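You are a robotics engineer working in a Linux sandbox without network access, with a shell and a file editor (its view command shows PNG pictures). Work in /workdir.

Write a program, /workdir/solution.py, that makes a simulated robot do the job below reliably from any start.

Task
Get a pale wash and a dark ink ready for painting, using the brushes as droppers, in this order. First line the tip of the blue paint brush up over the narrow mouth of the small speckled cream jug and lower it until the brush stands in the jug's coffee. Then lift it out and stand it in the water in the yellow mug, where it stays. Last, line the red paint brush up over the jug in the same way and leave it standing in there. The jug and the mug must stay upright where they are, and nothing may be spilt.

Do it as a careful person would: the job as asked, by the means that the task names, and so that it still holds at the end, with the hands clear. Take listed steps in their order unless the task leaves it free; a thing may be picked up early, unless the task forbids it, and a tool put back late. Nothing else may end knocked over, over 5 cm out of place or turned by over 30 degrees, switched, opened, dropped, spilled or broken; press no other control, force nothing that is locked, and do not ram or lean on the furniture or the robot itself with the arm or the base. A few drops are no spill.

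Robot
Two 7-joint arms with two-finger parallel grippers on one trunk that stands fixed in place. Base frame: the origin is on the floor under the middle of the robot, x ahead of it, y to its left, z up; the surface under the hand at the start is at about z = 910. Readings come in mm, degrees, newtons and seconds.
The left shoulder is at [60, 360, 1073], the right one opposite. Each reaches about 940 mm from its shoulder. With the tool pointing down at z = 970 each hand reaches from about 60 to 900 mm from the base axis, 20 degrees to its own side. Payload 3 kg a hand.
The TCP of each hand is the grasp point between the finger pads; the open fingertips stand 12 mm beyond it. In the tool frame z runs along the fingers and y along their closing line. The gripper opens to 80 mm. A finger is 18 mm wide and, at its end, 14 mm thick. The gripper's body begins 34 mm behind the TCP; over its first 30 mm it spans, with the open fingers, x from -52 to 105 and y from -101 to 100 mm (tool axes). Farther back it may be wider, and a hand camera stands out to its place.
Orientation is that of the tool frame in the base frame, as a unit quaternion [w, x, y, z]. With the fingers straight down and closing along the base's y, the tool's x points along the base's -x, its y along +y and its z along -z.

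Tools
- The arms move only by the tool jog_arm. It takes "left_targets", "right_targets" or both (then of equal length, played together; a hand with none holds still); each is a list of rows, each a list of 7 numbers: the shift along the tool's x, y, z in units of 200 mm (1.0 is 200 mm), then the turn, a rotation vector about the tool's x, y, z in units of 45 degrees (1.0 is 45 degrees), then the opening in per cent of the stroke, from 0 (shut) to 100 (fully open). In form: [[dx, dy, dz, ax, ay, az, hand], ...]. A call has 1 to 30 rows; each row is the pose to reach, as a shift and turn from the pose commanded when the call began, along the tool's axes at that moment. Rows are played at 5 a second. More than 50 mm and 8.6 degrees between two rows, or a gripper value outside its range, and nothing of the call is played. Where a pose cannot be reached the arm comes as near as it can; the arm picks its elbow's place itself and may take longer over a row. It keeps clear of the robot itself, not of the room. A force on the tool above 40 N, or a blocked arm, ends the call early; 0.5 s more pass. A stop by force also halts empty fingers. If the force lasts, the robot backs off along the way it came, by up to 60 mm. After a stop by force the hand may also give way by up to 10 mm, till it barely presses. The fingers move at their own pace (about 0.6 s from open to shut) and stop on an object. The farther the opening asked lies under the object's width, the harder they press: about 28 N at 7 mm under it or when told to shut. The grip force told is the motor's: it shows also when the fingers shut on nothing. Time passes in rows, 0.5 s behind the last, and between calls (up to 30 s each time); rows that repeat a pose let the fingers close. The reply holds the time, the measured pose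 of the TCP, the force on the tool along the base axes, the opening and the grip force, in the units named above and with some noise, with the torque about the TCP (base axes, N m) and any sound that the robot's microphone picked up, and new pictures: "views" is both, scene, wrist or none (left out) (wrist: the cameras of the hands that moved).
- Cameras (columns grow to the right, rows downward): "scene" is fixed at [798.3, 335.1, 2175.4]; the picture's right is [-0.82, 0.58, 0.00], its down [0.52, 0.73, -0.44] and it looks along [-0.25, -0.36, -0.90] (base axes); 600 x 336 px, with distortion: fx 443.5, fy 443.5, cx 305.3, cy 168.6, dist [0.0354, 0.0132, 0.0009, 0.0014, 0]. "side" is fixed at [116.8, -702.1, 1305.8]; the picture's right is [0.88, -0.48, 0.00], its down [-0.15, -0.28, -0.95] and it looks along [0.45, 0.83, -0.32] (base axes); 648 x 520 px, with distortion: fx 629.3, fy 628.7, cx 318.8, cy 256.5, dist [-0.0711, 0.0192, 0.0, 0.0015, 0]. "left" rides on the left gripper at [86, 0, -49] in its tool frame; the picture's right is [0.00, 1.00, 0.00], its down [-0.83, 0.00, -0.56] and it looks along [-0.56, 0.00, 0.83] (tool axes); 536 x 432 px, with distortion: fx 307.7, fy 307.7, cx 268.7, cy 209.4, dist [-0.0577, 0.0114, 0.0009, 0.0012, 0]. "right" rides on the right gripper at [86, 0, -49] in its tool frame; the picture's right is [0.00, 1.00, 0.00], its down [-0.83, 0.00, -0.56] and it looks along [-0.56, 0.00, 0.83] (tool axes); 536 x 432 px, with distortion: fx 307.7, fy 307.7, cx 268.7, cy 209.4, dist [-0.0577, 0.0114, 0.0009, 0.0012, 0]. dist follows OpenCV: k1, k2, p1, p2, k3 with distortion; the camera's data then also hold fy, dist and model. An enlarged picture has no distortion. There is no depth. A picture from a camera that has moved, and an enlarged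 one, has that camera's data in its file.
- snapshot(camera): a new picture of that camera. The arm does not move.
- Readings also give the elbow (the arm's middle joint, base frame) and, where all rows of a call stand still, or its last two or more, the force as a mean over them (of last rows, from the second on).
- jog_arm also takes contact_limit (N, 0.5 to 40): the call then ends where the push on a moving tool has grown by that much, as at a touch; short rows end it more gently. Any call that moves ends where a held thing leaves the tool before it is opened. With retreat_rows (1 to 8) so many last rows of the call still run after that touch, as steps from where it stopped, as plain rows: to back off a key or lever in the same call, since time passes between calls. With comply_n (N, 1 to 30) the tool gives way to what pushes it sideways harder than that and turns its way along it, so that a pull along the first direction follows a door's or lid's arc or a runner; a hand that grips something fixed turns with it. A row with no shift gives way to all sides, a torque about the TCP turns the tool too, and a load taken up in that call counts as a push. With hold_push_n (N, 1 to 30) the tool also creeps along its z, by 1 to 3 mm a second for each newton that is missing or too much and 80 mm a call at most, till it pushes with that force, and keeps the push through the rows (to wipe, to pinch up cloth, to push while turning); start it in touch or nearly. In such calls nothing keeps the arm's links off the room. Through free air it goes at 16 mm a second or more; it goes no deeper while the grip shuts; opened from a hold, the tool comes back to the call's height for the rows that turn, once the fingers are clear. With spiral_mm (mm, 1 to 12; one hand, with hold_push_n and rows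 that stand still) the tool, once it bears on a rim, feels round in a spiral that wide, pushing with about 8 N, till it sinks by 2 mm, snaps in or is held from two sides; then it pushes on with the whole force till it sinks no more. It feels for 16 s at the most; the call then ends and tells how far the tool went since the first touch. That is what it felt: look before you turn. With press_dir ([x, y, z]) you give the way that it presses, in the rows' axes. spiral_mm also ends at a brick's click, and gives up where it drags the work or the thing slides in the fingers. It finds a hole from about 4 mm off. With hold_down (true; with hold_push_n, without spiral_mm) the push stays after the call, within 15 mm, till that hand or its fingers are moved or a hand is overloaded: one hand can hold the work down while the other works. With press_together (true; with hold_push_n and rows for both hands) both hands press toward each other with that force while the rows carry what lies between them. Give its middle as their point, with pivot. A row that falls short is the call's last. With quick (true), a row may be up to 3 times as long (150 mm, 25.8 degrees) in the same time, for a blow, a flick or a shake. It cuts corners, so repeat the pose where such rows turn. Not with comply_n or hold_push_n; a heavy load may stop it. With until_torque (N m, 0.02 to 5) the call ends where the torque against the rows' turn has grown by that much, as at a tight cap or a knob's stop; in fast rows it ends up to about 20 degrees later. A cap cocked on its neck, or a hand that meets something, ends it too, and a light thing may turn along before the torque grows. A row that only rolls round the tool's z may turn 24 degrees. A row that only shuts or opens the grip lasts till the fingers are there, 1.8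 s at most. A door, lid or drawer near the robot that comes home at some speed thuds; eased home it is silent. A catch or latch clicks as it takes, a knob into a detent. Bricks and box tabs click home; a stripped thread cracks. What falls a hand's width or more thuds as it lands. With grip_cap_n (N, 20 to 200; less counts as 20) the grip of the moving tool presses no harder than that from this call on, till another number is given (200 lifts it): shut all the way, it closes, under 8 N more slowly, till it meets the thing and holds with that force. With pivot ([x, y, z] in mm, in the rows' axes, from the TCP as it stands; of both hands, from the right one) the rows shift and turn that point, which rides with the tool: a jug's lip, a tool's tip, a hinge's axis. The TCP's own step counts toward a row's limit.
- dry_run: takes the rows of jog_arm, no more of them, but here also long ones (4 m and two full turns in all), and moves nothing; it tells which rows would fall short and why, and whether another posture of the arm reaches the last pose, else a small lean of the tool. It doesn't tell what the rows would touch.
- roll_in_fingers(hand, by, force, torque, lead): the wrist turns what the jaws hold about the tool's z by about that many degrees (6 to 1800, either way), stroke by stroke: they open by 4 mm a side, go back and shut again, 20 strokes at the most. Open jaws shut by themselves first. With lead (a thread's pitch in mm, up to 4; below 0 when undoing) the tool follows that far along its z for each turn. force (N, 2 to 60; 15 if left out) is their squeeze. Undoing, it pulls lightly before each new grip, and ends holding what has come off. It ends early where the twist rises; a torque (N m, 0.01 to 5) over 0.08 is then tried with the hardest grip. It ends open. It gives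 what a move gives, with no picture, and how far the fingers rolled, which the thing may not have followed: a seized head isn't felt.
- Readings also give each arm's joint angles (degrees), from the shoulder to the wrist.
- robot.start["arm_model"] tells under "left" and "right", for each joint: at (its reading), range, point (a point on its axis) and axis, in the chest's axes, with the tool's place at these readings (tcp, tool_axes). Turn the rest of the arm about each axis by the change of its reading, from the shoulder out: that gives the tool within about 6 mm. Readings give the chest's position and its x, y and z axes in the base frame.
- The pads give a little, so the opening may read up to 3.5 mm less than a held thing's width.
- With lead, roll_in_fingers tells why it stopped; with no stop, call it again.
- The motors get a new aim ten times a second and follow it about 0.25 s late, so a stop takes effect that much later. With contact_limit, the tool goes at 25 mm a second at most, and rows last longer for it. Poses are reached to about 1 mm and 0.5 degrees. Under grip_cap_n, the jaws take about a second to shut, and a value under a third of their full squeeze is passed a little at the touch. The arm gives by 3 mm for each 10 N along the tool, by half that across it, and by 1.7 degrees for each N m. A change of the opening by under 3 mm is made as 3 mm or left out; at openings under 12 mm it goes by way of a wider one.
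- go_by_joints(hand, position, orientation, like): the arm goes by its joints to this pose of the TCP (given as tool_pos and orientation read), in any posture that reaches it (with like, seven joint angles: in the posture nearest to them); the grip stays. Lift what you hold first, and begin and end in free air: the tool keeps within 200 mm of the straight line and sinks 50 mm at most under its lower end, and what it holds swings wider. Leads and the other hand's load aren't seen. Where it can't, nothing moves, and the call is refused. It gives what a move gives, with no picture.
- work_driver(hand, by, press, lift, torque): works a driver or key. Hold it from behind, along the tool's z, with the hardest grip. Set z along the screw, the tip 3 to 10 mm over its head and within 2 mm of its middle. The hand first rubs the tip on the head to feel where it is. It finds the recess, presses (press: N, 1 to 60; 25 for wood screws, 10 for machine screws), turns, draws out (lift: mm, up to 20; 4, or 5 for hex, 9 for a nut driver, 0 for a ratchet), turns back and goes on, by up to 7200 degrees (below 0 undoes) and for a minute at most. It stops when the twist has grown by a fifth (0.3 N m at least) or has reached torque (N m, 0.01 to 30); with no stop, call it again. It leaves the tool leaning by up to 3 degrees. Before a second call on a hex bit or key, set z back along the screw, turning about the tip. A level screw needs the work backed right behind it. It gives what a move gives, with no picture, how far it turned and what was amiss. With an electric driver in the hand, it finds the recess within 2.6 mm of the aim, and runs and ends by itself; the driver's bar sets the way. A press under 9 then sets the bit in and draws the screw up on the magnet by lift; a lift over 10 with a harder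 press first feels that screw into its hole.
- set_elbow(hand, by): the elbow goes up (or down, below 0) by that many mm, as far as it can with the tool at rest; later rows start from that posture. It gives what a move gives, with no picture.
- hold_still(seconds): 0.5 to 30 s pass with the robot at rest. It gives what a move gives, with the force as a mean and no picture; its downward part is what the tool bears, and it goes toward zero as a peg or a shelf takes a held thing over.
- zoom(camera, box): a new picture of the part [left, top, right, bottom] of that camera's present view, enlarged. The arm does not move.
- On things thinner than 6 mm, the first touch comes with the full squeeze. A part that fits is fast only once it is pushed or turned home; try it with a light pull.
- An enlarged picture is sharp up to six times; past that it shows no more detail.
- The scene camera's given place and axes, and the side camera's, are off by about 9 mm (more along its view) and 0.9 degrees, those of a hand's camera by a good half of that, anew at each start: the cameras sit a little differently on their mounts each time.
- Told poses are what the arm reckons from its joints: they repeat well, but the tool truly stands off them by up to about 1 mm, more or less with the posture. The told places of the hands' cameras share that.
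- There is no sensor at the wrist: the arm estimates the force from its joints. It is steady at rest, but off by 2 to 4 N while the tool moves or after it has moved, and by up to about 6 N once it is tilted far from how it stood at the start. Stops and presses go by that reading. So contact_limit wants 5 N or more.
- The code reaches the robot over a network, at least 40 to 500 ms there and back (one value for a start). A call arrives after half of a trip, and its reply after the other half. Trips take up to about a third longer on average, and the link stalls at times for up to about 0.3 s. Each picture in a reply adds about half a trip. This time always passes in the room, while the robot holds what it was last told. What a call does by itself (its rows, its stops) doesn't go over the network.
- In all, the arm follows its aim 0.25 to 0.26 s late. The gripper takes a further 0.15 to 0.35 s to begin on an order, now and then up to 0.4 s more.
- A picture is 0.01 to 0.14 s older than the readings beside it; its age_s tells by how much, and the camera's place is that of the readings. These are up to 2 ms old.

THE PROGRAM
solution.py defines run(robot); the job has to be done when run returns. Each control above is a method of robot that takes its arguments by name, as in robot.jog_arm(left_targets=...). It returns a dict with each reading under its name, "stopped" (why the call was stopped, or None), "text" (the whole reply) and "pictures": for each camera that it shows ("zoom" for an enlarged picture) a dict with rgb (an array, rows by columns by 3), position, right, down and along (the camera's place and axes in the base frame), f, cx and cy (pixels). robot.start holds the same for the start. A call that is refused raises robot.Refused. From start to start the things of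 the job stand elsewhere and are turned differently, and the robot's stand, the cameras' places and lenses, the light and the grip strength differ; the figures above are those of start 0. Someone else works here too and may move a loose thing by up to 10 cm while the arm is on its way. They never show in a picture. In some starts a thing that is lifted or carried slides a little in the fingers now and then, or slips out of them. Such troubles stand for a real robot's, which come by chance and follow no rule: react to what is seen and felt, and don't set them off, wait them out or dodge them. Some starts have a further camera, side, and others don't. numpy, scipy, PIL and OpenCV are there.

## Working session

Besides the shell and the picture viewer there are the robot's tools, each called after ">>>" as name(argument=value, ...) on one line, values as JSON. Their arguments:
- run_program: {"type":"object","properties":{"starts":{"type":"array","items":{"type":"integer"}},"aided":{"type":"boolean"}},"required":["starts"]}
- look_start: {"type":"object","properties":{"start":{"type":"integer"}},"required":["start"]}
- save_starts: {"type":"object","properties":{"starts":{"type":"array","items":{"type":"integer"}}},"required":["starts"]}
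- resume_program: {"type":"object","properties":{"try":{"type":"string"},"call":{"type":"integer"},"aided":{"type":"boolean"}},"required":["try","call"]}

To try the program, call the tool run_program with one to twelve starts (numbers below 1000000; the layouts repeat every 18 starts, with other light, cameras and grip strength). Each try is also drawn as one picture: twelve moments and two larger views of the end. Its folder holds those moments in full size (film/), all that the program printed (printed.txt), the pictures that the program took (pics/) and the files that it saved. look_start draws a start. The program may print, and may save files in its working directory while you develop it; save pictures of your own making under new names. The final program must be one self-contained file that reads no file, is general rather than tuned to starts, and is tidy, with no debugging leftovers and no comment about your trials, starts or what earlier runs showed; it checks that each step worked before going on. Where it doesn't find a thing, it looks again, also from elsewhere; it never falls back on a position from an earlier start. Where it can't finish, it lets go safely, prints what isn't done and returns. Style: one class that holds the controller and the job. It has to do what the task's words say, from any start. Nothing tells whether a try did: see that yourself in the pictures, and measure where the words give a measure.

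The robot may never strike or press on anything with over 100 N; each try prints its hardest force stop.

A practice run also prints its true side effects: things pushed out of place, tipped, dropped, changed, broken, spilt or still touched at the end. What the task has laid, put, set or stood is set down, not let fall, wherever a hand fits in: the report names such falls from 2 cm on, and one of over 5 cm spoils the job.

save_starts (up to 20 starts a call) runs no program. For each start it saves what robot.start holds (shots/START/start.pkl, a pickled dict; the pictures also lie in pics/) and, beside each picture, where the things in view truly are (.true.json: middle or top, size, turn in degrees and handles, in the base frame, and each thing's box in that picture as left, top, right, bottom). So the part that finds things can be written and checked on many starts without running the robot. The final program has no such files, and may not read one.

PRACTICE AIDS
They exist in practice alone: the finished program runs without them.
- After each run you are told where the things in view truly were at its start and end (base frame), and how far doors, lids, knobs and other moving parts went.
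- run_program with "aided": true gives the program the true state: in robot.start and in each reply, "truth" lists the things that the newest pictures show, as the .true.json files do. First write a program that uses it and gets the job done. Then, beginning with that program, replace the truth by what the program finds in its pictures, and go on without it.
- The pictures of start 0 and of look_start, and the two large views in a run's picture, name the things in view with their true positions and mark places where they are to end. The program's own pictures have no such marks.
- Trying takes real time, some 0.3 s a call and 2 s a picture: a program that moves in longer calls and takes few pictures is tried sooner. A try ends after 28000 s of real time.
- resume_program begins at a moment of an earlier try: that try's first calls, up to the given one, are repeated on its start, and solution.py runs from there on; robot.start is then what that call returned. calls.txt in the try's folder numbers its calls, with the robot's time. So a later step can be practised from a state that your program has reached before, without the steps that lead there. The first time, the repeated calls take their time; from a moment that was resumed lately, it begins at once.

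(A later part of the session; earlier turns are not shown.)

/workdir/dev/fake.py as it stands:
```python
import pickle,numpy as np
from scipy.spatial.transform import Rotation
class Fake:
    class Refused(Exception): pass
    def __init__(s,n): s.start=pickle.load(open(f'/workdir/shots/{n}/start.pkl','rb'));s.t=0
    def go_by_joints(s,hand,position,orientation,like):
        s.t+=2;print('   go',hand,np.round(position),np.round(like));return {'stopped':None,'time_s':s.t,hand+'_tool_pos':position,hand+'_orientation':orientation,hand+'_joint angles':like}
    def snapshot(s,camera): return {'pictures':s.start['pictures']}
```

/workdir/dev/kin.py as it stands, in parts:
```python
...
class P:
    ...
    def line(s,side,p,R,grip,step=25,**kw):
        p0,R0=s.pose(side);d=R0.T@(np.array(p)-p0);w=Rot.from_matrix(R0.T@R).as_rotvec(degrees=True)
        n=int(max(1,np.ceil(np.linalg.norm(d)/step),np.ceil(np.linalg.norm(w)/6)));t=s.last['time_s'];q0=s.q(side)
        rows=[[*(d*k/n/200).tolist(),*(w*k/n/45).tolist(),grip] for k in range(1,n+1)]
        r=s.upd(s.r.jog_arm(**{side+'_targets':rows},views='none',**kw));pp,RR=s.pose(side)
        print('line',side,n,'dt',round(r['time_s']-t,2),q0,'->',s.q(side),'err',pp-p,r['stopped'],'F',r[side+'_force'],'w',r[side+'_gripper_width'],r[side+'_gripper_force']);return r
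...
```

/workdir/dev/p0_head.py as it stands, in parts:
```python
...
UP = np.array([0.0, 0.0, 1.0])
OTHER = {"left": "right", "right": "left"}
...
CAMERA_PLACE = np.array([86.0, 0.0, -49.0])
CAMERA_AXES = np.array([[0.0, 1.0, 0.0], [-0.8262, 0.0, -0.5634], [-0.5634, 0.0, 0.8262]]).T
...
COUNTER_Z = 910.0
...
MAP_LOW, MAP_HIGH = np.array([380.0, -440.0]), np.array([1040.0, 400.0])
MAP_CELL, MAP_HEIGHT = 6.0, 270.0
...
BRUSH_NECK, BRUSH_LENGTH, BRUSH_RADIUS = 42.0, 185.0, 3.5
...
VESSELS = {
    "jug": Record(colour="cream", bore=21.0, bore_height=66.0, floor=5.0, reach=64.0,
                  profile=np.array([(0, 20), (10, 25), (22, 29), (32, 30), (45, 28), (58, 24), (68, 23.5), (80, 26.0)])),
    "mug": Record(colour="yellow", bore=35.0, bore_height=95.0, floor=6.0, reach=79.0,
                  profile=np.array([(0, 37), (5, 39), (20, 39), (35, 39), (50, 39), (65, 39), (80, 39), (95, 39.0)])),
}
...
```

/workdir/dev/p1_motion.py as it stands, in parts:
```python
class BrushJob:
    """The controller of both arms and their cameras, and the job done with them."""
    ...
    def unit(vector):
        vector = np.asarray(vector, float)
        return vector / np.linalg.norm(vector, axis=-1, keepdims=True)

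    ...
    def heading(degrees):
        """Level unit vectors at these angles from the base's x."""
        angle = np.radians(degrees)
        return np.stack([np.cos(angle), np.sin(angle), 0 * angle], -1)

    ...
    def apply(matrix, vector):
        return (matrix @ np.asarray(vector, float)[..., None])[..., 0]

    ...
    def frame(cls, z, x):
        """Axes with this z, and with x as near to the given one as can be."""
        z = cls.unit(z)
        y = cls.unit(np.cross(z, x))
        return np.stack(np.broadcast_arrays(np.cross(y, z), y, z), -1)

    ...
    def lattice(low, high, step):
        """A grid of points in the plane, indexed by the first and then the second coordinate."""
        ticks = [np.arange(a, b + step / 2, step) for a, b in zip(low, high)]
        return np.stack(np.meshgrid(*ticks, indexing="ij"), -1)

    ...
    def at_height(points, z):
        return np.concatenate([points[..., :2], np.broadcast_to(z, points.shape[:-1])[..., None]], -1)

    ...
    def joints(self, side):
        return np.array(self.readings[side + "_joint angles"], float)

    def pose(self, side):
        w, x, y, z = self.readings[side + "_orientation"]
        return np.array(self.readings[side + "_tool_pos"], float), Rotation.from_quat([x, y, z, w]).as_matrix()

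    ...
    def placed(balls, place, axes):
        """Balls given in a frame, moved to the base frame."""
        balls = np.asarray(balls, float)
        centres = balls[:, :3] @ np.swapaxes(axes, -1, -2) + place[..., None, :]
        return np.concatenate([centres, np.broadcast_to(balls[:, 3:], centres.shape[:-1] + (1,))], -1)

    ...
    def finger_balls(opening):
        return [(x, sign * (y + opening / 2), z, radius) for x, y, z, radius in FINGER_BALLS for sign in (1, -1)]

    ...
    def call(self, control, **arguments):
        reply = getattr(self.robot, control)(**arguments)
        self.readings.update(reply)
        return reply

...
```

View /tmp/a.png

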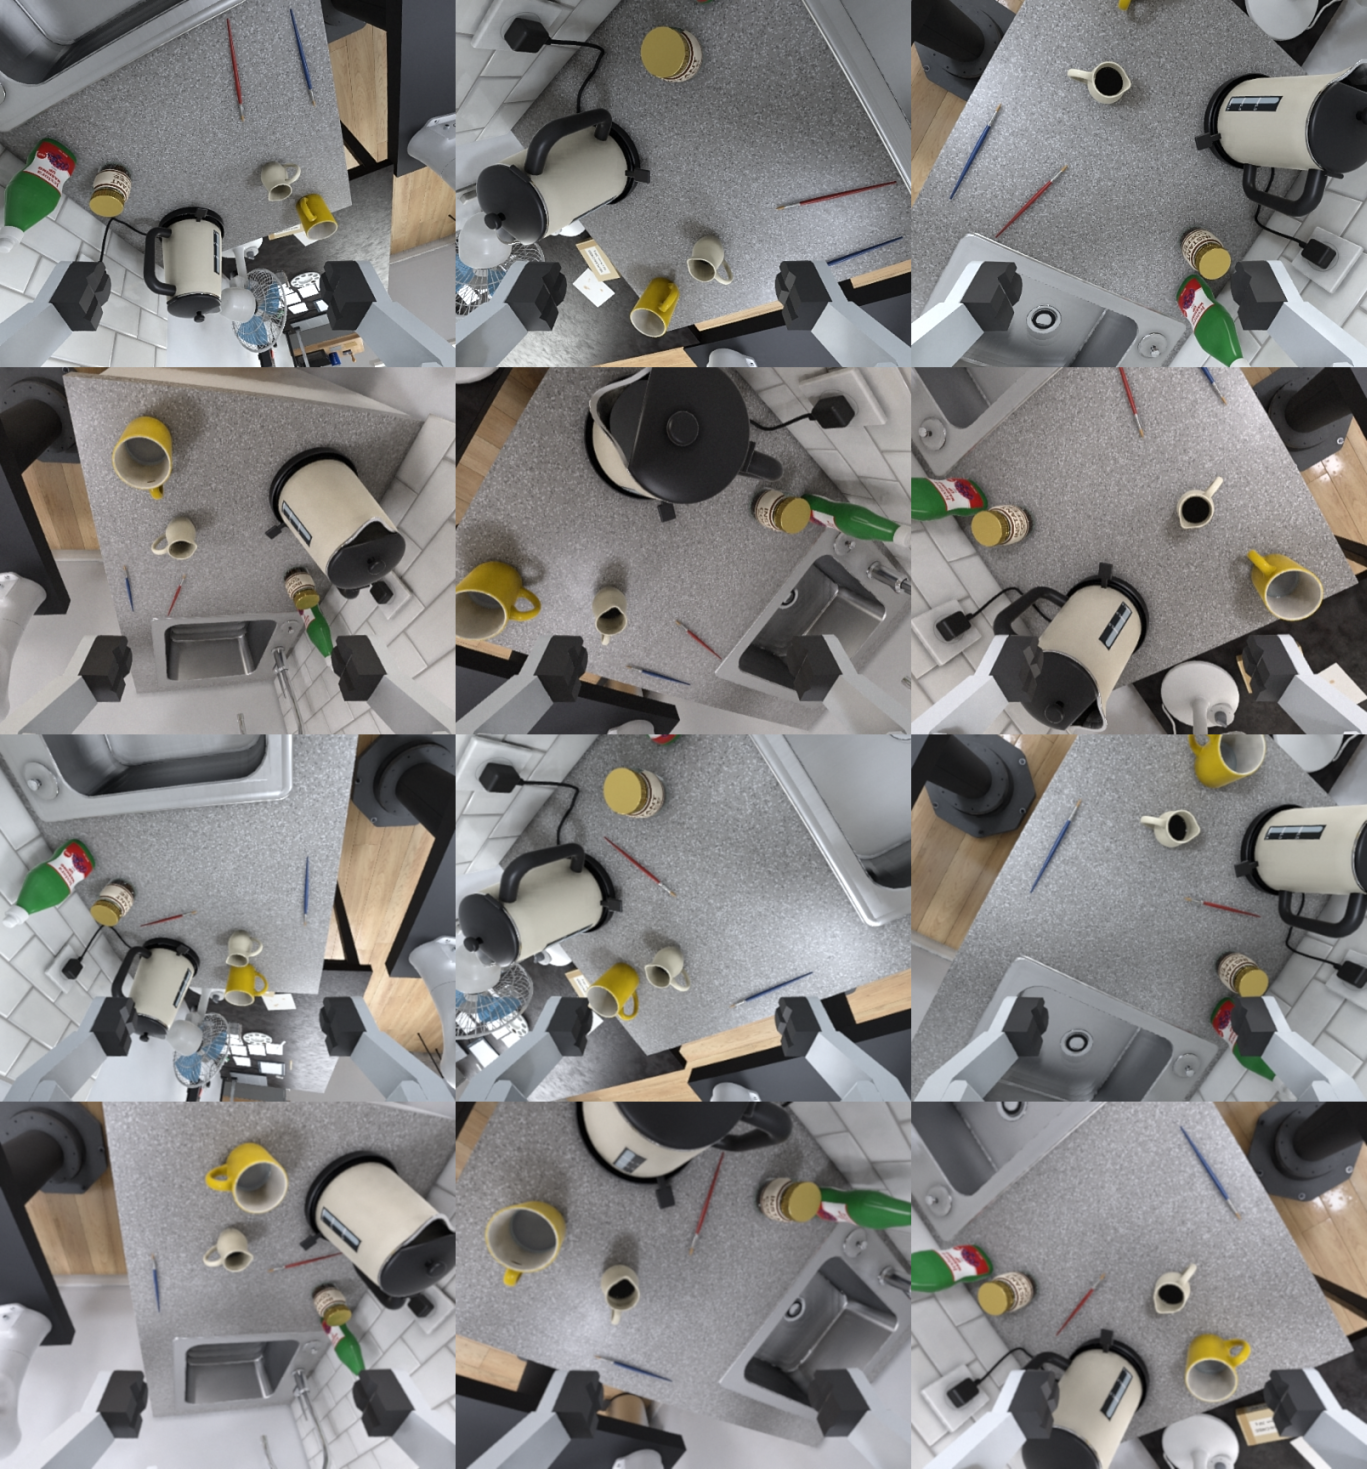

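```bash
cd /workdir; cat > dev/p2_vision.py <<'E'
    # ---------------------------------------------------------------- pictures

    def look(self, side, around=None):
        """A picture of this hand's camera; with points given, enlarged to show just them."""
        if around is None:
            return self.view(side, self.call("snapshot", camera=side)["pictures"][side])
        place, axes = self.pose(side)
        lens = self.robot.start["pictures"][side]
        height, width = lens["rgb"].shape[:2]
        whole = self.lens(side, lens)
        whole.place, whole.axes = place + axes @ CAMERA_PLACE, axes @ CAMERA_AXES
        pixels, _ = self.project(whole, around)
        size = np.array([width, height], float)
        half = size / 2 * np.clip((np.ptp(pixels, axis=0) / size).max() + 0.06, 0.25, 1.0)
        middle = np.clip((pixels.min(0) + pixels.max(0)) / 2, half, size - half)
        box = np.r_[middle - half, middle + half].astype(int).tolist()
        return self.view(side, self.call("zoom", camera=side, box=box)["pictures"]["zoom"])

    @staticmethod
    def lens(side, picture):
        axes = np.column_stack([picture["right"], picture["down"], picture["along"]])
        return Record(side=side, place=np.array(picture["position"], float), axes=Rotation.from_matrix(axes).as_matrix(),
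                      focal=np.array([picture["f"], picture.get("fy", picture["f"])]),
                      middle=np.array([picture["cx"], picture["cy"]]), dist=np.array(picture.get("dist", np.zeros(5))))

    def view(self, side, picture):
        """A picture with its camera, its colour maps, and the part of it that the robot leaves free."""
        view = self.lens(side, picture)
        rgb = picture["rgb"].astype(np.float32)
        view.open = np.ones(rgb.shape[:2], np.float32)
        other = OTHER[side]
        fingers = self.placed(self.finger_balls(self.readings[side + "_gripper_width"]), *self.pose(side))
        balls = np.vstack([fingers + [0, 0, 0, 6], self.balls(other, self.joints(other))])
        for pixel, depth, radius in zip(*self.project(view, balls[:, :3]), balls[:, 3]):
            if depth > radius and np.abs(pixel).max() < 5000:
                cv2.circle(view.open, tuple(pixel.astype(int).tolist()), int(1.15 * radius * view.focal[0] / depth), 0, -1)
        view.grey = rgb.mean(-1)
        smooth = cv2.GaussianBlur(rgb, (0, 0), 0.8)
        plain = smooth[(view.open > 0) & (np.ptp(smooth, axis=-1) < 0.2 * view.grey) & (view.grey > 50)]
        if len(plain) > 1000:
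            smooth /= np.median(plain / plain.mean(-1, keepdims=True), axis=0)
        level = np.median(plain) if len(plain) > 1000 else 128.0
        light = smooth.mean(-1)
        red, green, blue = np.moveaxis(smooth / (light[..., None] + 0.1 * level), -1, 0)
        warm, rosy = (red + green) / 2 - blue, red - green

        def ramp(value, low, high):
            return np.clip((value - low) / (high - low), 0, 1).astype(np.float32)

        view.colour = {
            "red": np.maximum(np.minimum(red - 2 * green + blue, red - blue), 0).astype(np.float32),
            "blue": np.maximum(np.minimum(blue - red, 2 * (blue - green)), 0).astype(np.float32),
            "yellow": ramp(warm - 2 * np.maximum(rosy - 0.1, 0), 0.3, 0.7),
            "cream": ramp(warm - 1.5 * np.abs(rosy - 0.015), 0.02, 0.08) * ramp(-warm, -0.55, -0.35),
            "thing": np.maximum(ramp(np.hypot(warm, rosy), 0.04, 0.09), ramp(-light, -0.55 * level, -0.45 * level)),
        }
        return view

    def camera(self, view, error=None):
        """Where a view's camera truly is, and its axes."""
        error = self.mount_error[view.side] if error is None else error
        return view.place + view.axes @ error[:3], view.axes @ Rotation.from_rotvec(error[3:], degrees=True).as_matrix()

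    def project(self, view, points):
        """The pixels at which these points show, and their depths."""
        place, axes = self.camera(view)
        seen = (points - place) @ axes
        depth = seen[..., 2]
        x, y = (np.clip(seen[..., k] / np.maximum(depth, 1.0), -4, 4) for k in (0, 1))
        k1, k2, p1, p2, k3 = view.dist
        r2 = x * x + y * y
        gain = 1 + r2 * (k1 + r2 * (k2 + r2 * k3))
        bent = np.stack([x * gain + 2 * p1 * x * y + p2 * (r2 + 2 * x * x),
                         y * gain + 2 * p2 * x * y + p1 * (r2 + 2 * y * y)], -1)
        return bent * view.focal + view.middle, depth

    def sample(self, view, points, *images):
        """What these images of a view hold at a grid of points; nought outside the picture."""
        pixels, depth = self.project(view, points)
        pixels = np.where(depth[..., None] > 20, pixels, -10).astype(np.float32)
        return [cv2.remap(image, pixels, None, cv2.INTER_LINEAR) for image in images]

    # ------------------------------------------------------------- the counter

    def speckle(self, view, step):
        """The counter's fine pattern as this view shows it from above, and where it shows at all."""
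        points = self.at_height(self.lattice(MAP_LOW, MAP_HIGH, step), self.counter_z)
        grey, thing, free = self.sample(view, points, view.grey, view.colour["thing"], view.open)
        shown = cv2.erode(((free > 0.99) & (cv2.blur(thing, (5, 5)) < 0.5)).astype(np.uint8), np.ones((3, 3))) > 0
        fine = cv2.GaussianBlur(grey, (0, 0), 0.7) - cv2.GaussianBlur(grey, (0, 0), 2.5)
        fine /= np.sqrt(cv2.GaussianBlur(fine * fine, (0, 0), 3.0) + 0.5)
        return fine * shown, shown

    def calibrate(self, views):
        """Finds how the hand cameras sit on their mounts, by matching the counter's speckle between views."""
        step, half, search = 1.25, 20, 18
        patterns = [self.speckle(view, step) for view in views]
        rays = []
        for (a, (first, first_shown)), (b, (second, second_shown)) in itertools.combinations(enumerate(patterns), 2):
            reach = half + search
            for i, j in itertools.product(*(range(reach, size - reach, 2 * half) for size in first.shape)):
                patch = np.s_[i - half:i + half + 1, j - half:j + half + 1]
                if min(first_shown[patch].mean(), second_shown[patch].mean()) < 0.9:
                    continue
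                match = cv2.matchTemplate(second[i - reach:i + reach + 1, j - reach:j + reach + 1], first[patch],
                                          cv2.TM_CCOEFF_NORMED)
                u, v = np.unravel_index(match.argmax(), match.shape)
                if match[u, v] < 0.35 or min(u, v) == 0 or max(u, v) == 2 * search:
                    continue
                near = np.maximum(match[u - 1:u + 2, v - 1:v + 2] - match[u, v] / 2, 0)
                shift = np.array([u, v]) - search - 1 + ndimage.center_of_mass(near)
                for index, cell in ((a, np.array([i, j])), (b, [i, j] + shift)):
                    place, axes = self.camera(views[index])
                    rays.append([index, *((np.append(MAP_LOW + step * cell, self.counter_z) - place) @ axes)])
        if len(rays) < 60:
            return
        which, rays = np.array(rays)[:, 0].astype(int), np.array(rays)[:, 1:]
        spread = np.r_[np.tile([5, 5, 5, 0.6, 0.6, 0.6], 2), 0.5]

        def misfit(unknown):
            errors = dict(zip(OTHER, unknown[:12].reshape(2, 6)))
            cameras = [self.camera(view, errors[view.side]) for view in views]
            places, axes = (np.array(part)[which] for part in zip(*cameras))
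            ways = self.apply(axes, rays)
            hits = places[:, :2] + ways[:, :2] * (COUNTER_Z + unknown[12] - places[:, 2:]) / ways[:, 2:]
            return np.r_[(hits[::2] - hits[1::2]).ravel() / 3, unknown / spread]

        unknown = optimize.least_squares(misfit, np.zeros(13), loss="soft_l1", f_scale=0.5, x_scale=spread).x
        self.mount_error = dict(zip(OTHER, unknown[:12].reshape(2, 6)))
        self.counter_z = COUNTER_Z + unknown[12]

    def map_counter(self, views):
        """Maps where the counter is bare, and how high the things on it may be."""
        fine = 4
        agreement = 0
        for (first, _), (second, _) in itertools.combinations([self.speckle(v, MAP_CELL / fine) for v in views], 2):
            agreement = np.maximum(agreement, cv2.blur(first * second, (13, 13))[::fine, ::fine])
        bare = np.zeros(self.cells.shape[:2], bool)
        bare[:agreement.shape[0], :agreement.shape[1]] = agreement[:bare.shape[0], :bare.shape[1]] > 0.35
        labels, _ = ndimage.label(ndimage.binary_opening(bare, np.ones((5, 5))))
        if labels.any():
            self.bare = labels == np.bincount(labels[labels > 0]).argmax()

        # A place is empty if some view sees plain grey through it.
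        levels = np.arange(12.0, MAP_HEIGHT, MAP_CELL)
        points = np.concatenate([self.at_height(self.cells, self.counter_z + level) for level in levels])
        empty, seen = 0, 0
        for view in views:
            thing = (cv2.blur(view.colour["thing"], (3, 3)) > 0.5).astype(np.uint8)
            thing = cv2.dilate(cv2.morphologyEx(thing, cv2.MORPH_CLOSE, np.ones((5, 5))), np.ones((3, 3)))
            thing, free = self.sample(view, points, thing.astype(np.float32), view.open)
            empty, seen = empty | ((free > 0.99) & (thing < 0.01)), seen + (free > 0.99)
        solid = ((seen > 0) & (empty == 0)).reshape(len(levels), *self.bare.shape)
        labels, _ = ndimage.label(solid)
        top = cv2.fillConvexPoly(np.zeros(self.bare.shape, np.uint8),
                                 cv2.convexHull(np.argwhere(self.bare)[:, ::-1].astype(np.int32)), 1) if self.bare.any() else 1
        front = ndimage.maximum_filter1d(np.maximum.accumulate(top + 0 * self.bare, axis=0), 3, axis=0) > 0
        standing = np.isin(labels, labels[0][solid[0] & front]) & front
        self.clutter = (standing * levels[:, None, None]).max(0)

    # ------------------------------------------------------------- the vessels

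    def vessel_fit(self, view, shape, centre, half, step):
        """How well a vessel's outline fits its colour in this view for centres round this one, and with what weight."""
        heights, radii = shape.profile.T
        middle = self.counter_z + heights[-1] / 2
        place, _ = self.camera(view)
        slope = (centre[:2] - place[:2]) / (middle - place[2])
        band = 6.0
        size = step * np.ceil((1.15 * radii.max() + band + np.abs(slope) * heights[-1] * 0.65) / step)
        if size.max() > 160:
            return 0.0, 0.0
        offsets = self.lattice(-size, size, step)
        levels = np.linspace(0, heights[-1], 17)
        shares = (self.counter_z + levels - middle) / (middle - place[2])
        off_axis = np.linalg.norm(offsets + shares[:, None, None, None] * (centre[:2] + offsets - place[:2]), axis=-1)
        outside = (off_axis - np.interp(levels, heights, radii)[:, None, None]).min(0)
        wall = ((outside < 0) & (outside > -2 * band) & (off_axis[-1] > radii[-1] - 3)).astype(np.float32)
        rim = ((outside > 0) & (outside < band)).astype(np.float32)
        points = self.at_height(centre[:2] + self.lattice(-size - half, size + half, step), middle)
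        colour, free = self.sample(view, points, view.colour[shape.colour], view.open)
        (in_wall, wall_free), (in_rim, rim_free) = (
            [cv2.matchTemplate(image, mask / mask.sum(), cv2.TM_CCORR) for image in (colour * free, free)]
            for mask in (wall, rim))
        weight = np.clip(2 * np.minimum(wall_free, rim_free) - 0.8, 0, 1)
        return in_wall / np.maximum(wall_free, 0.1) - in_rim / np.maximum(rim_free, 0.1), weight

    def best_centre(self, views, name, centre, half, step):
        """The best fitting centre of a vessel near this one, its fit, and how much of it could be seen."""
        fits = [self.vessel_fit(view, VESSELS[name], centre, half, step) for view in views]
        offsets = self.lattice([-half] * 2, [half] * 2, step)
        weight = sum(weight for _, weight in fits) + np.zeros(offsets.shape[:2])
        score = sum(fit * weight for fit, weight in fits) / np.maximum(weight, 1.0)
        best = np.unravel_index(score.argmax(), score.shape)
        return np.append(centre[:2] + offsets[best], self.counter_z), score[best], weight[best]

    def find_vessel(self, views, name, low, high):
        """Where a vessel stands within these bounds, or None."""
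        tiles = self.lattice(np.add(low, 48), high, 96).reshape(-1, 2)
        centre, _, _ = max((self.best_centre(views, name, tile, 48, 4.0) for tile in tiles), key=lambda fit: fit[1])
        centre, score, _ = self.best_centre(views, name, centre, 8, 1.0)
        return centre if score > 0.4 else None

    # ------------------------------------------------------------- the brushes

    def stroke(self, view, colour, origin, first, second, half, step):
        """The handle-like stroke of this colour on a piece of a plane: its thick end and its other end, or None."""
        grid = self.lattice(-np.array(half), half, step)
        tint, = self.sample(view, origin + grid[..., :1] * first + grid[..., 1:] * second, view.colour[colour])
        width = int(18 / step) | 1
        tint = cv2.morphologyEx(tint, cv2.MORPH_TOPHAT, cv2.getStructuringElement(cv2.MORPH_ELLIPSE, (width, width)))
        marked = tint > 0.13
        lines = cv2.HoughLinesP(marked.astype(np.uint8), 1, np.pi / 360, int(20 / step),
                                minLineLength=25 / step, maxLineGap=6 / step)
        spots, weights = grid[marked], tint[marked].astype(float)
        best, best_mass = None, 0.0
        for j0, i0, j1, i1 in [] if lines is None else lines[:60, 0]:
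            centre, way = (grid[i0, j0] + grid[i1, j1]) / 2, self.unit(grid[i1, j1] - grid[i0, j0])
            span = np.array([-0.5, 0.5]) * np.linalg.norm(grid[i1, j1] - grid[i0, j0])
            for _ in range(4):
                along, across = (spots - centre) @ way, (spots - centre) @ [-way[1], way[0]]
                near = (np.abs(across) < 6) & (along > span[0] - 45) & (along < span[1] + 45)
                ticks = np.arange(along[near].min() - 1.5 * step, along[near].max() + 2 * step, step)
                mass = ndimage.uniform_filter1d(np.histogram(along[near], ticks, weights=weights[near])[0], 3)
                solid = ndimage.binary_opening(mass > 0.2 * np.percentile(mass, 90), np.ones(int(5 / step)))
                if not solid.any():
                    break
                near &= solid[np.clip(np.digitize(along, ticks) - 1, 0, len(solid) - 1)]
                ends = centre + np.outer(ticks[np.flatnonzero(solid)[[0, -1]] + [0, 1]], way)
                centre = np.average(spots[near], axis=0, weights=weights[near])
                way = np.linalg.eigh(np.cov(spots[near].T, aweights=weights[near]))[1][:, 1]
                span = np.sort((ends - centre) @ way)
            else:
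                beside = (np.abs(across) >= 6) & (np.abs(across) < 12) & (along > span[0]) & (along < span[1])
                total = weights[near].sum() - 3 * weights[beside].sum()
                if np.ptp(span) < BRUSH_LENGTH and total > max(best_mass, 40 / step ** 2):
                    best, best_mass = centre + np.outer(span[np.argsort(np.abs(span))], way), total
        return None if best is None else origin + best[:, :1] * first + best[:, 1:] * second

    def find_lying(self, views, colour, middle, half, step):
        """A brush that lies on the counter within these bounds, or None."""
        origin = np.append(middle[:2], self.counter_z + BRUSH_RADIUS)
        strokes = [self.stroke(view, colour, origin, *np.eye(3)[:2], half, step) for view in views]
        strokes = np.array([ends for ends in strokes if ends is not None
                            and abs(np.linalg.norm(ends[1] - ends[0]) - (BRUSH_LENGTH - BRUSH_NECK)) < 14])
        if not len(strokes):
            return None
        alike = np.linalg.norm(strokes[:, None] - strokes, axis=-1).max(-1) < 15
        neck, end = strokes[alike[alike.sum(1).argmax()]].mean(0)
        axis = self.unit(end - neck)
        return Record(tip=neck - BRUSH_NECK * axis, axis=axis, vessel=None)

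E
cat > dev/t_vis.py <<'E'
import sys,time,pickle,json,glob;sys.path[:0]=['/workdir','/workdir/dev']
import numpy as np,cv2
np.set_printoptions(precision=1,suppress=True,linewidth=170)
exec(''.join(open(f'/workdir/dev/{p}.py').read() for p in('p0_head','p1_motion','p2_vision')))
import fake
def truth(s):
    T=json.load(open(f'/workdir/shots/{s}/pics/000_scene.true.json'))['things'];o={}
    for t in T:
        if t['name']=='paint brush':
            a=BrushJob.heading(t['yaw']);o['red' if 'blue' in o else 'blue']=Record(tip=np.array(t['centre'])-92.5*a,axis=a,vessel=None)
        if t['name']=='small coffee jug': o['jug']=np.array(t['centre'])-15.5*BrushJob.heading(t['yaw'])
        if t['name']=='mug': o['mug']=np.array(t['centre'])-18.7*BrushJob.heading(t['yaw'])
    return o
def load(s):
    st,L=pickle.load(open(f'/workdir/runs/004_start{s}/log.pkl','rb'))
    j=BrushJob(fake.Fake(s));V=[]
    for i in (0,1,2,3,4,5,7,8):
        j.readings.update(L[i][2]);V.append(j.view(L[i][0],L[i][1]))
    j.readings.update(L[-1][2])
    return j,V
if __name__=='__main__':
  ims=[]
  for s in map(int,sys.argv[1:]):
    t=time.time();j,V=load(s);T=truth(s);j.calibrate(V);t1=time.time();j.map_counter(V);t2=time.time()
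    print(s,j.mount_error['left'],j.mount_error['right'],round(j.counter_z,2),end=' ')
    for n in VESSELS:
        c=j.find_vessel(V,n,MAP_LOW,MAP_HIGH);print(n,None if c is None else ((c-T[n])[:2],round(j.best_centre(V,n,c,8,1.)[1],2)),end=' ')
    t3=time.time()
    for n in ('blue','red'):
        b=j.find_lying(V,n,(MAP_LOW+MAP_HIGH)/2,(MAP_HIGH-MAP_LOW)/2,1.5)
        print(n,None if b is None else ((b.tip-T[n].tip)[:2],round(float(np.degrees(np.arccos(min(1,b.axis@T[n].axis)))),1)),end=' ')
    print(np.array([t1-t,t2-t1,t3-t2,time.time()-t3]))
    im=cv2.applyColorMap(np.clip(j.clutter,0,255).astype(np.uint8),cv2.COLORMAP_JET);im[j.clutter==0]=0;im[(j.clutter==0)&j.bare]=110
    ims.append(cv2.resize(im[::-1,::-1],None,fx=2.5,fy=2.5,interpolation=cv2.INTER_NEAREST))
  while len(ims)%5: ims.append(0*ims[0])
  cv2.imwrite('/tmp/a.png',np.vstack([np.hstack(ims[i:i+5]) for i in range(0,len(ims),5)]))
E
python3 dev/t_vis.py 1 2 4 7 8 11 13 14 16 17 2>&1 | sed 's/array//g;s/np.float64//g'
```

```text
1 [-9.9 -0.9  1.3 -0.3  0.1 -0.1] [ -0.6  -2.6 -11.8  -0.1   0.    0. ] 911.38 jug (([-0.6, -0.3]), (0.56)) mug (([-2.6,  0. ]), (0.41)) blue (([0.1, 0.1]), 0.7) red (([ 1.6, -1. ]), 0.8) [1.3 0.4 2.4 0.5]
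2 [-0.3 -4.  13.6 -0.6 -0.4  0.2] [ 4.5  0.3 -5.8 -0.3 -0.2 -0.4] 908.39 jug (([-0.1,  0.5]), (0.64)) mug (([ 2.5, -0.7]), (0.42)) blue (([ 2. , -0.8]), 0.8) red (([ 0.7, -0.2]), 0.5) [1.3 0.4 2.4 0.5]
4 [ 5.4  7.   0.3  0.2  0.  -0.7] [-6.3  3.3  3.7  0.3  0.3 -0.3] 912.31 jug (([ 1.4, -1.4]), (0.51)) mug (([ 0.3, -1.1]), (0.41)) blue (([ 1.5, -0.8]), 0.8) red (([ 1. , -1.5]), 0.4) [1.3 0.4 2.5 0.5]
7 [-3.2 -2.4 -1.  -0.2  0.5 -0.6] [ 5.7 -8.2  1.9 -0.5  0.6 -0.9] 908.9 jug (([-0.3,  0.1]), (0.67)) mug (([-0.3,  2. ]), (0.4)) blue (([-0.1,  0.5]), 0.2) red (([0.4, 0.7]), 0.2) [1.3 0.4 2.5 0.5]
8 [-0.4  1.6 -6.5 -0.   0.3 -0.1] [-1.6  3.   1.3 -0.4  0.  -0.1] 912.48 jug (([-0.4, -0.3]), (0.61)) mug (([ 0.2, -0.2]), (0.44)) blue (([ 0.7, -0.2]), 0.6) red (([0.2, 1.2]), 0.7) [1.4 0.4 2.5 0.5]
11 [-0.3 -1.8 -3.2  0.   0.1 -0. ] [ 2.   2.1 -5.1 -0.2  0.3  0.2] 911.17 jug (([0. , 1.7]), (0.55)) mug (([-1.8,  1.3]), (0.42)) blue (([-1.5,  0.3]), 0.6) red (([ 0.7, -1. ]), 0.8) [1.1 0.4 2.4 0.5]
13 [ 1.9 -0.7  7.8  0.6  0.7 -0.6] [-1.3  0.2 -1.7  0.2 -0.6  0.1] 911.29 jug (([ 0.5, -0.5]), (0.58)) mug None blue (([ 0.9, -0.6]), 0.4) red (([ 0.7, -0.5]), 0.5) [1.2 0.4 2.3 0.5]
14 [ 0.9 -2.1 -2.6  0.4  0.2  0.4] [ 8.   0.9  3.2 -0.1  0.2  0.3] 909.08 jug (([1.4, 2.7]), (0.62)) mug None blue (([-2.8,  3.2]), 0.3) red (([-1.3,  2.8]), 0.2) [1.2 0.4 2.3 0.5]
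16 [ 5.6 -0.3  2.4 -0.  -0.1 -0.5] [ 1.7  6.8 -5.7 -0.1 -0.1 -0.8] 914.49 jug (([3.9, 0.3]), (0.57)) mug None blue (([0.4, 0.5]), 0.3) red (([ 1.6, -0.2]), 0.6) [1.2 0.5 2.3 0.5]
17 [ 2.6  3.9 -7.5 -0.1  0.1 -0.3] [-6.3  1.7 21.  -0.3  0.1 -0.5] 912.85 jug (([-1.5,  0.5]), (0.62)) mug (([-1.1, -0.7]), (0.42)) blue (([ 0.1, -0.6]), 0.0) red (([ 0.8, -1.1]), 1.2) [1.4 0.4 2.4 0.4]
```

View /tmp/a.png

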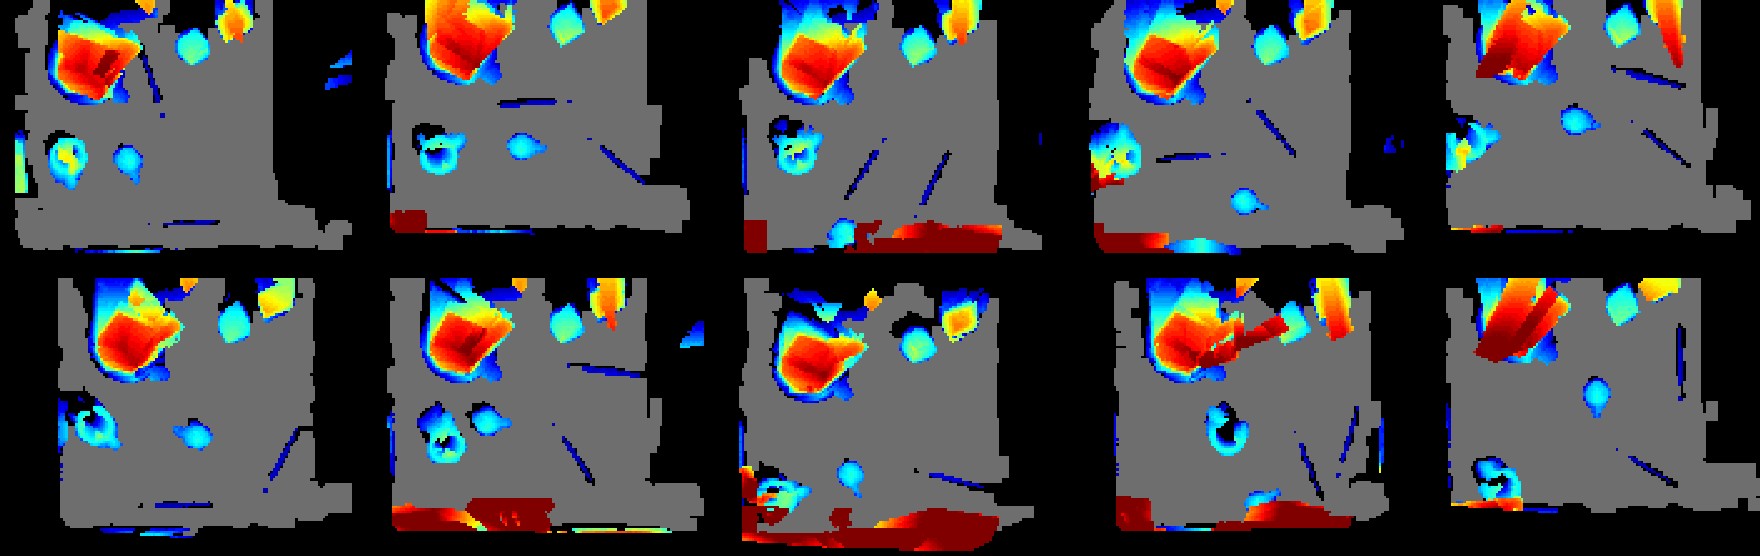

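```bash
cd /workdir; python3 - <<'E'
p='dev/p2_vision.py';s=open(p).read()
a=s.index('    def look(');b=s.index('        rgb = picture["rgb"]')
s=s[:a]+'''    def look(self, side):
        return self.view(side, self.call("snapshot", camera=side)["pictures"][side])

    def view(self, side, picture):
        """A picture with its camera, its colour maps, and the part of it that the robot leaves free."""
        axes = np.column_stack([picture["right"], picture["down"], picture["along"]])
        view = Record(side=side, place=np.array(picture["position"], float), axes=Rotation.from_matrix(axes).as_matrix(),
                      focal=np.array([picture["f"], picture.get("fy", picture["f"])]),
                      middle=np.array([picture["cx"], picture["cy"]]), dist=np.array(picture.get("dist", np.zeros(5))))
'''+s[b:]
s=s.replace("spread = np.r_[np.tile([5, 5, 5, 0.6, 0.6, 0.6], 2), 0.5]","spread = np.tile([4, 4, 4, 0.4, 0.4, 0.4], 2)")
s=s.replace("unknown[:12].reshape","unknown.reshape").replace("COUNTER_Z + unknown[12] - places","COUNTER_Z - places").replace("np.zeros(13)","np.zeros(12)").replace("        self.counter_z = COUNTER_Z + unknown[12]\n","")
a=s.index('        # A place is empty');b=s.index('    # ------------------------------------------------------------- the vessels')
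s=s[:a]+'''        if not self.bare.any():
            return

        # A place is empty if some view sees plain grey through it. Beyond the counter's front
        # and left edge the background has colours of its own, so a view says nothing there.
        front, left = self.cells[self.bare][:, 0].min() + 10, self.cells[self.bare][:, 1].max() - 10
        levels = np.arange(12.0, MAP_HEIGHT, MAP_CELL)
        points = np.concatenate([self.at_height(self.cells, self.counter_z + level) for level in levels])
        empty, witnesses = False, 0
        for view in views:
            brush = cv2.dilate(np.maximum(view.colour["red"], view.colour["blue"]), np.ones((3, 3))) > 0.15
            thing = ((cv2.blur(view.colour["thing"], (3, 3)) > 0.5) & ~brush).astype(np.uint8)
            thing = cv2.dilate(cv2.morphologyEx(thing, cv2.MORPH_CLOSE, np.ones((7, 7))), np.ones((3, 3)))
            thing, free = self.sample(view, points, thing.astype(np.float32), view.open)
            place, _ = self.camera(view)
            behind = place + (points - place) * (place[2] - self.counter_z) / np.maximum(place[2] - points[..., 2:], 1)
            empty = empty | ((free > 0.99) & (thing < 0.01))
            witnesses = witnesses + ((free > 0.99) & (behind[..., 0] > front) & (behind[..., 1] < left))
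        solid = ((witnesses >= 2) & ~empty).reshape(len(levels), *self.bare.shape)
        labels, _ = ndimage.label(solid)
        self.clutter = (np.isin(labels, labels[0][solid[0]]) * levels[:, None, None]).max(0)

'''+s[b:]
s=s.replace("return centre if score > 0.4 else None","return centre if score > 0.25 else None")
s=s.replace("self.counter_z","COUNTER_Z")
s+='''    def find_standing(self, views, colour, name):
        """A brush that stands in this vessel, from views of at least two sides, or None."""
        shape, centre = VESSELS[name], self.vessels[name].centre
        heights = np.array([shape.floor, shape.bore_height])
        middle = centre + 135 * UP
        normals, offsets = [], []
        for view in views:
            place, _ = self.camera(view)
            axes = self.frame(middle - place, UP)
            ends = self.stroke(view, colour, middle, axes[:, 0], axes[:, 1], (110, 120), 1.0)
            if ends is not None:
                normal = self.unit(np.cross(ends[0] - place, ends[1] - place))
                normals.append(normal[:2])
                offsets.append(normal @ (place - centre) - normal[2] * heights)
        if len(normals) < 2 or np.linalg.svd(normals)[1][-1] < 0.25:
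            return None
        low, high = np.linalg.lstsq(normals, offsets, rcond=None)[0].T
        if np.linalg.norm(low) > shape.profile[:, 1].max() + 5 or np.linalg.norm(high) > shape.bore + 5:
            return None
        return Record(tip=centre + [*low, shape.floor], axis=self.unit([*(high - low), np.ptp(heights)]), vessel=name)

    def find_held(self, view, neck_hidden=False):
        """Measures how the held brush sits between the pads. Tells whether it could be seen."""
        held = self.held
        place, axes = self.pose(held.side)
        tip, axis = place + axes @ held.tip, axes @ held.axis
        middle = tip + (BRUSH_NECK + BRUSH_LENGTH) / 2 * axis
        ends = self.stroke(view, held.colour, middle, axis, np.cross(axes[:, 1], axis), (130, 80), 0.7)
        if ends is None:
            return False
        neck, end = (ends[np.argsort(ends @ axis)] - place) @ axes
        axis = self.unit(end - neck)
        if np.linalg.norm(end - neck) < 40 or np.linalg.norm(np.cross(neck, axis)) > 22:
            return False
        tip = end - BRUSH_LENGTH * axis if neck_hidden else neck - BRUSH_NECK * axis
        if neck_hidden and end @ axis < 15:
            tip = end + (held.tip - end) @ axis * axis
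        held.tip, held.axis = tip, axis
        return True

'''
open(p,'w').write(s)
p='dev/p1_motion.py';s=open(p).read()
s=s.replace("        self.counter_z = COUNTER_Z\n","").replace("self.counter_z","COUNTER_Z")
open(p,'w').write(s)
p='dev/t_vis.py';s=open(p).read()
s=s.replace("round(j.counter_z,2),","")
open(p,'w').write(s)
E
python3 dev/t_vis.py 1 2 4 7 8 11 13 14 16 17 2>&1 | sed 's/array//g;s/np.float64//g'
```

```text
1 [-10.   -1.1   3.   -0.2   0.1  -0.1] [ -0.3  -2.5 -10.5  -0.1   0.    0. ] jug (([ 0.4, -0.3]), (0.56)) mug (([-1.6,  0. ]), (0.41)) blue (([0.2, 0.1]), 0.7) red (([ 1.9, -1. ]), 0.8) [1.2 0.5 2.2 0.5]
2 [-0.  -3.6 12.  -0.7 -0.4  0.2] [ 4.   0.6 -7.  -0.4 -0.2 -0.4] jug (([-0.1,  0.5]), (0.64)) mug (([ 1.5, -0.7]), (0.42)) blue (([ 1.8, -0.6]), 0.8) red (([ 0.6, -0.4]), 0.4) [1.3 0.5 2.2 0.4]
4 [ 5.3  6.5  3.1  0.2 -0.  -0.7] [-5.2  3.1  5.4  0.4  0.2 -0.3] jug (([ 1.4, -1.4]), (0.51)) mug (([ 1.3, -2.1]), (0.41)) blue (([ 1.4, -0.5]), 0.8) red (([ 1.8, -2.1]), 0.6) [1.2 0.5 2.1 0.5]
7 [-3.  -2.2 -2.2 -0.2  0.5 -0.6] [ 5.3 -8.1  1.1 -0.5  0.7 -0.9] jug (([-0.3,  0.1]), (0.66)) mug (([-0.3,  2. ]), (0.4)) blue (([-0.2,  0.5]), 0.2) red (([0.4, 0.7]), 0.2) [1.2 0.5 2.3 0.5]
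8 [-0.7  1.2 -3.   0.1  0.3 -0.1] [-1.3  3.   4.  -0.2  0.  -0.1] jug (([-0.4, -0.3]), (0.62)) mug (([ 0.2, -0.2]), (0.44)) blue (([1.3, 0.6]), 0.6) red (([0.2, 1.4]), 0.6) [1.3 0.5 2.5 0.5]
11 [-0.4 -2.1 -1.9  0.1  0.1 -0. ] [ 2.8  2.1 -4.1 -0.2  0.2  0.2] jug (([0. , 1.7]), (0.55)) mug (([-1.8,  1.3]), (0.42)) blue (([-1.1,  0.3]), 0.6) red (([ 1.2, -0.9]), 0.7) [1.2 0.5 2.4 0.5]
13 [ 1.6 -0.8  9.4  0.7  0.8 -0.5] [-0.9  0.1 -0.4  0.3 -0.6  0.1] jug (([ 0.5, -0.5]), (0.58)) mug (([ 2.7, -0.7]), (0.37)) blue (([ 1.2, -0.4]), 0.4) red (([0.9, 0.1]), 0.5) [1.2 0.5 2.5 0.5]
14 [ 1.  -2.  -3.7  0.3  0.2  0.4] [ 7.6  0.9  2.5 -0.2  0.2  0.3] jug (([0.4, 2.7]), (0.61)) mug (([-0.2,  3.9]), (0.4)) blue (([-2.8,  3.2]), 0.3) red (([-1.3,  2.8]), 0.2) [1.2 0.5 2.4 0.5]
16 [ 5.3 -1.5  7.5  0.  -0.1 -0.5] [ 3.8  6.3 -2.8  0.  -0.3 -0.8] jug (([3.9, 0.3]), (0.58)) mug (([2.7, 0.2]), (0.37)) blue (([0.8, 1.2]), 0.3) red (([1.2, 0.6]), 0.5) [1.2 0.5 2.4 0.5]
17 [ 1.7  3.4 -4.3 -0.1  0.2 -0.4] [-5.6  2.5 23.8 -0.   0.1 -0.6] jug (([-1.5,  0.5]), (0.63)) mug (([-0.1, -1.7]), (0.41)) blue (([ 0.9, -0.7]), 0.1) red (([ 1.9, -1.1]), 1.2) [1.3 0.5 2.5 0.5]
```

View /tmp/a.png

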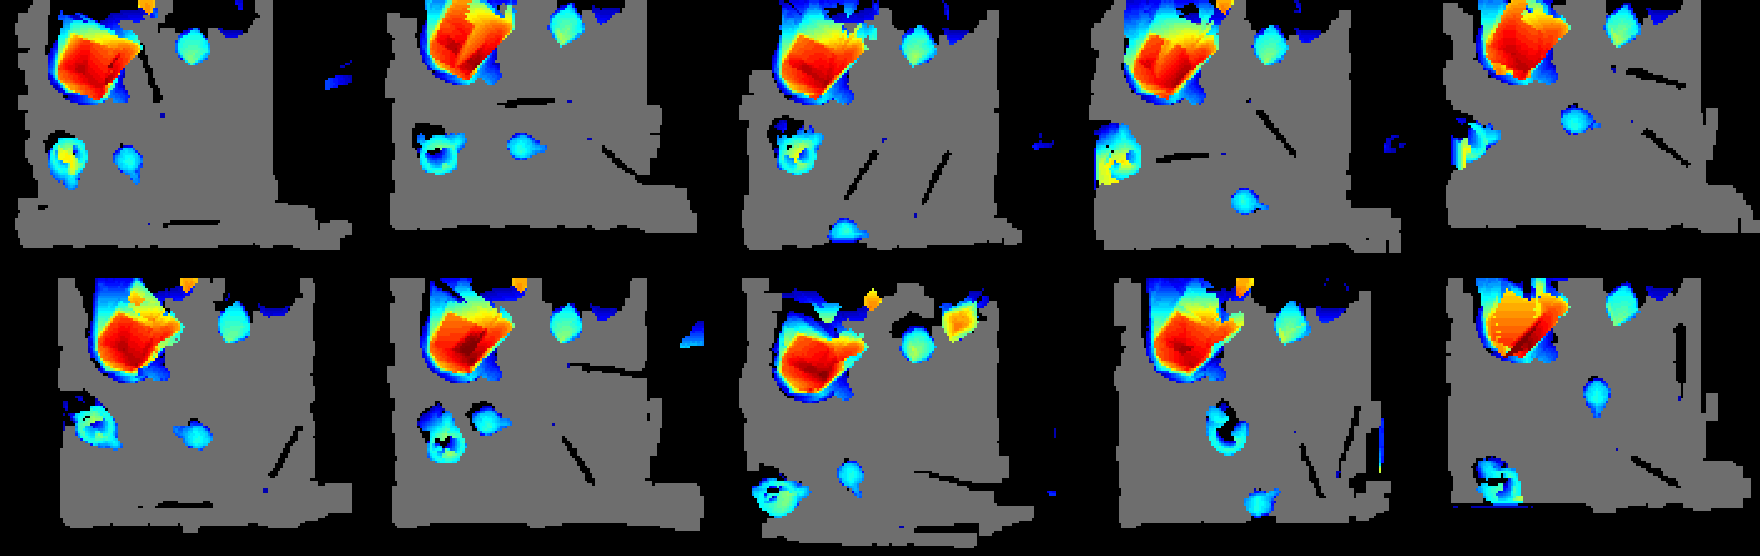

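```bash
cd /workdir; python3 - <<'E'
p='dev/p2_vision.py';s=open(p).read()
s=s.replace('''            brush = cv2.dilate(np.maximum(view.colour["red"], view.colour["blue"]), np.ones((3, 3))) > 0.15
''','''            tint = cv2.morphologyEx(np.maximum(view.colour["red"], view.colour["blue"]), cv2.MORPH_TOPHAT, np.ones((11, 11)))
            brush = cv2.dilate(tint, np.ones((3, 3))) > 0.15
''')
s=s.replace('''        labels, _ = ndimage.label(solid)
        self.clutter = (np.isin(labels, labels[0][solid[0]]) * levels[:, None, None]).max(0)
''','''        labels, _ = ndimage.label(ndimage.maximum_filter(solid, (15, 3, 3)))
        self.clutter = ((solid & np.isin(labels, labels[0][solid[0]])) * levels[:, None, None]).max(0)
''')
s=s.replace("np.tile([4, 4, 4, 0.4, 0.4, 0.4], 2)","np.tile([4, 4, 9, 0.4, 0.4, 0.4], 2)")
open(p,'w').write(s)
E
cat > /tmp/t.py <<'E'
import sys;sys.path.insert(0,'/workdir/dev')
from t_vis import *
ims=[]
for s in (17,1,14,16):
    j,V=load(s);j.calibrate(V);st,L=pickle.load(open(f'/workdir/runs/004_start{s}/log.pkl','rb'))
    for i,side in((0,'left'),(1,'right')):
        j.readings.update(L[i][2]);p,R=j.pose(side);im=L[i][1]['rgb'].copy();im[V[i].open==0]//=2
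        im=cv2.resize(im,None,fx=1.5,fy=1.5)
        for sg in(1,-1):
            C=np.array([(x,sg*y,z) for x in(-9,9) for y in(40,54) for z in(12,-6)],float);uv,_=j.project(V[i],C@R.T+p);uv=(uv*1.5).astype(int)
            for a in range(8):
                for b in range(a):
                    if bin(a^b).count('1')==1: cv2.line(im,tuple(uv[a].tolist()),tuple(uv[b].tolist()),(0,255,0),1)
        ims.append(im[380:])
cv2.imwrite('/tmp/b.png',np.vstack([np.hstack(ims[i:i+2]) for i in range(0,8,2)])[...,::-1])
E
python3 /tmp/t.py; python3 dev/t_vis.py 1 2 4 7 8 11 13 14 16 17 >/dev/null
```

```text
(no output)
```

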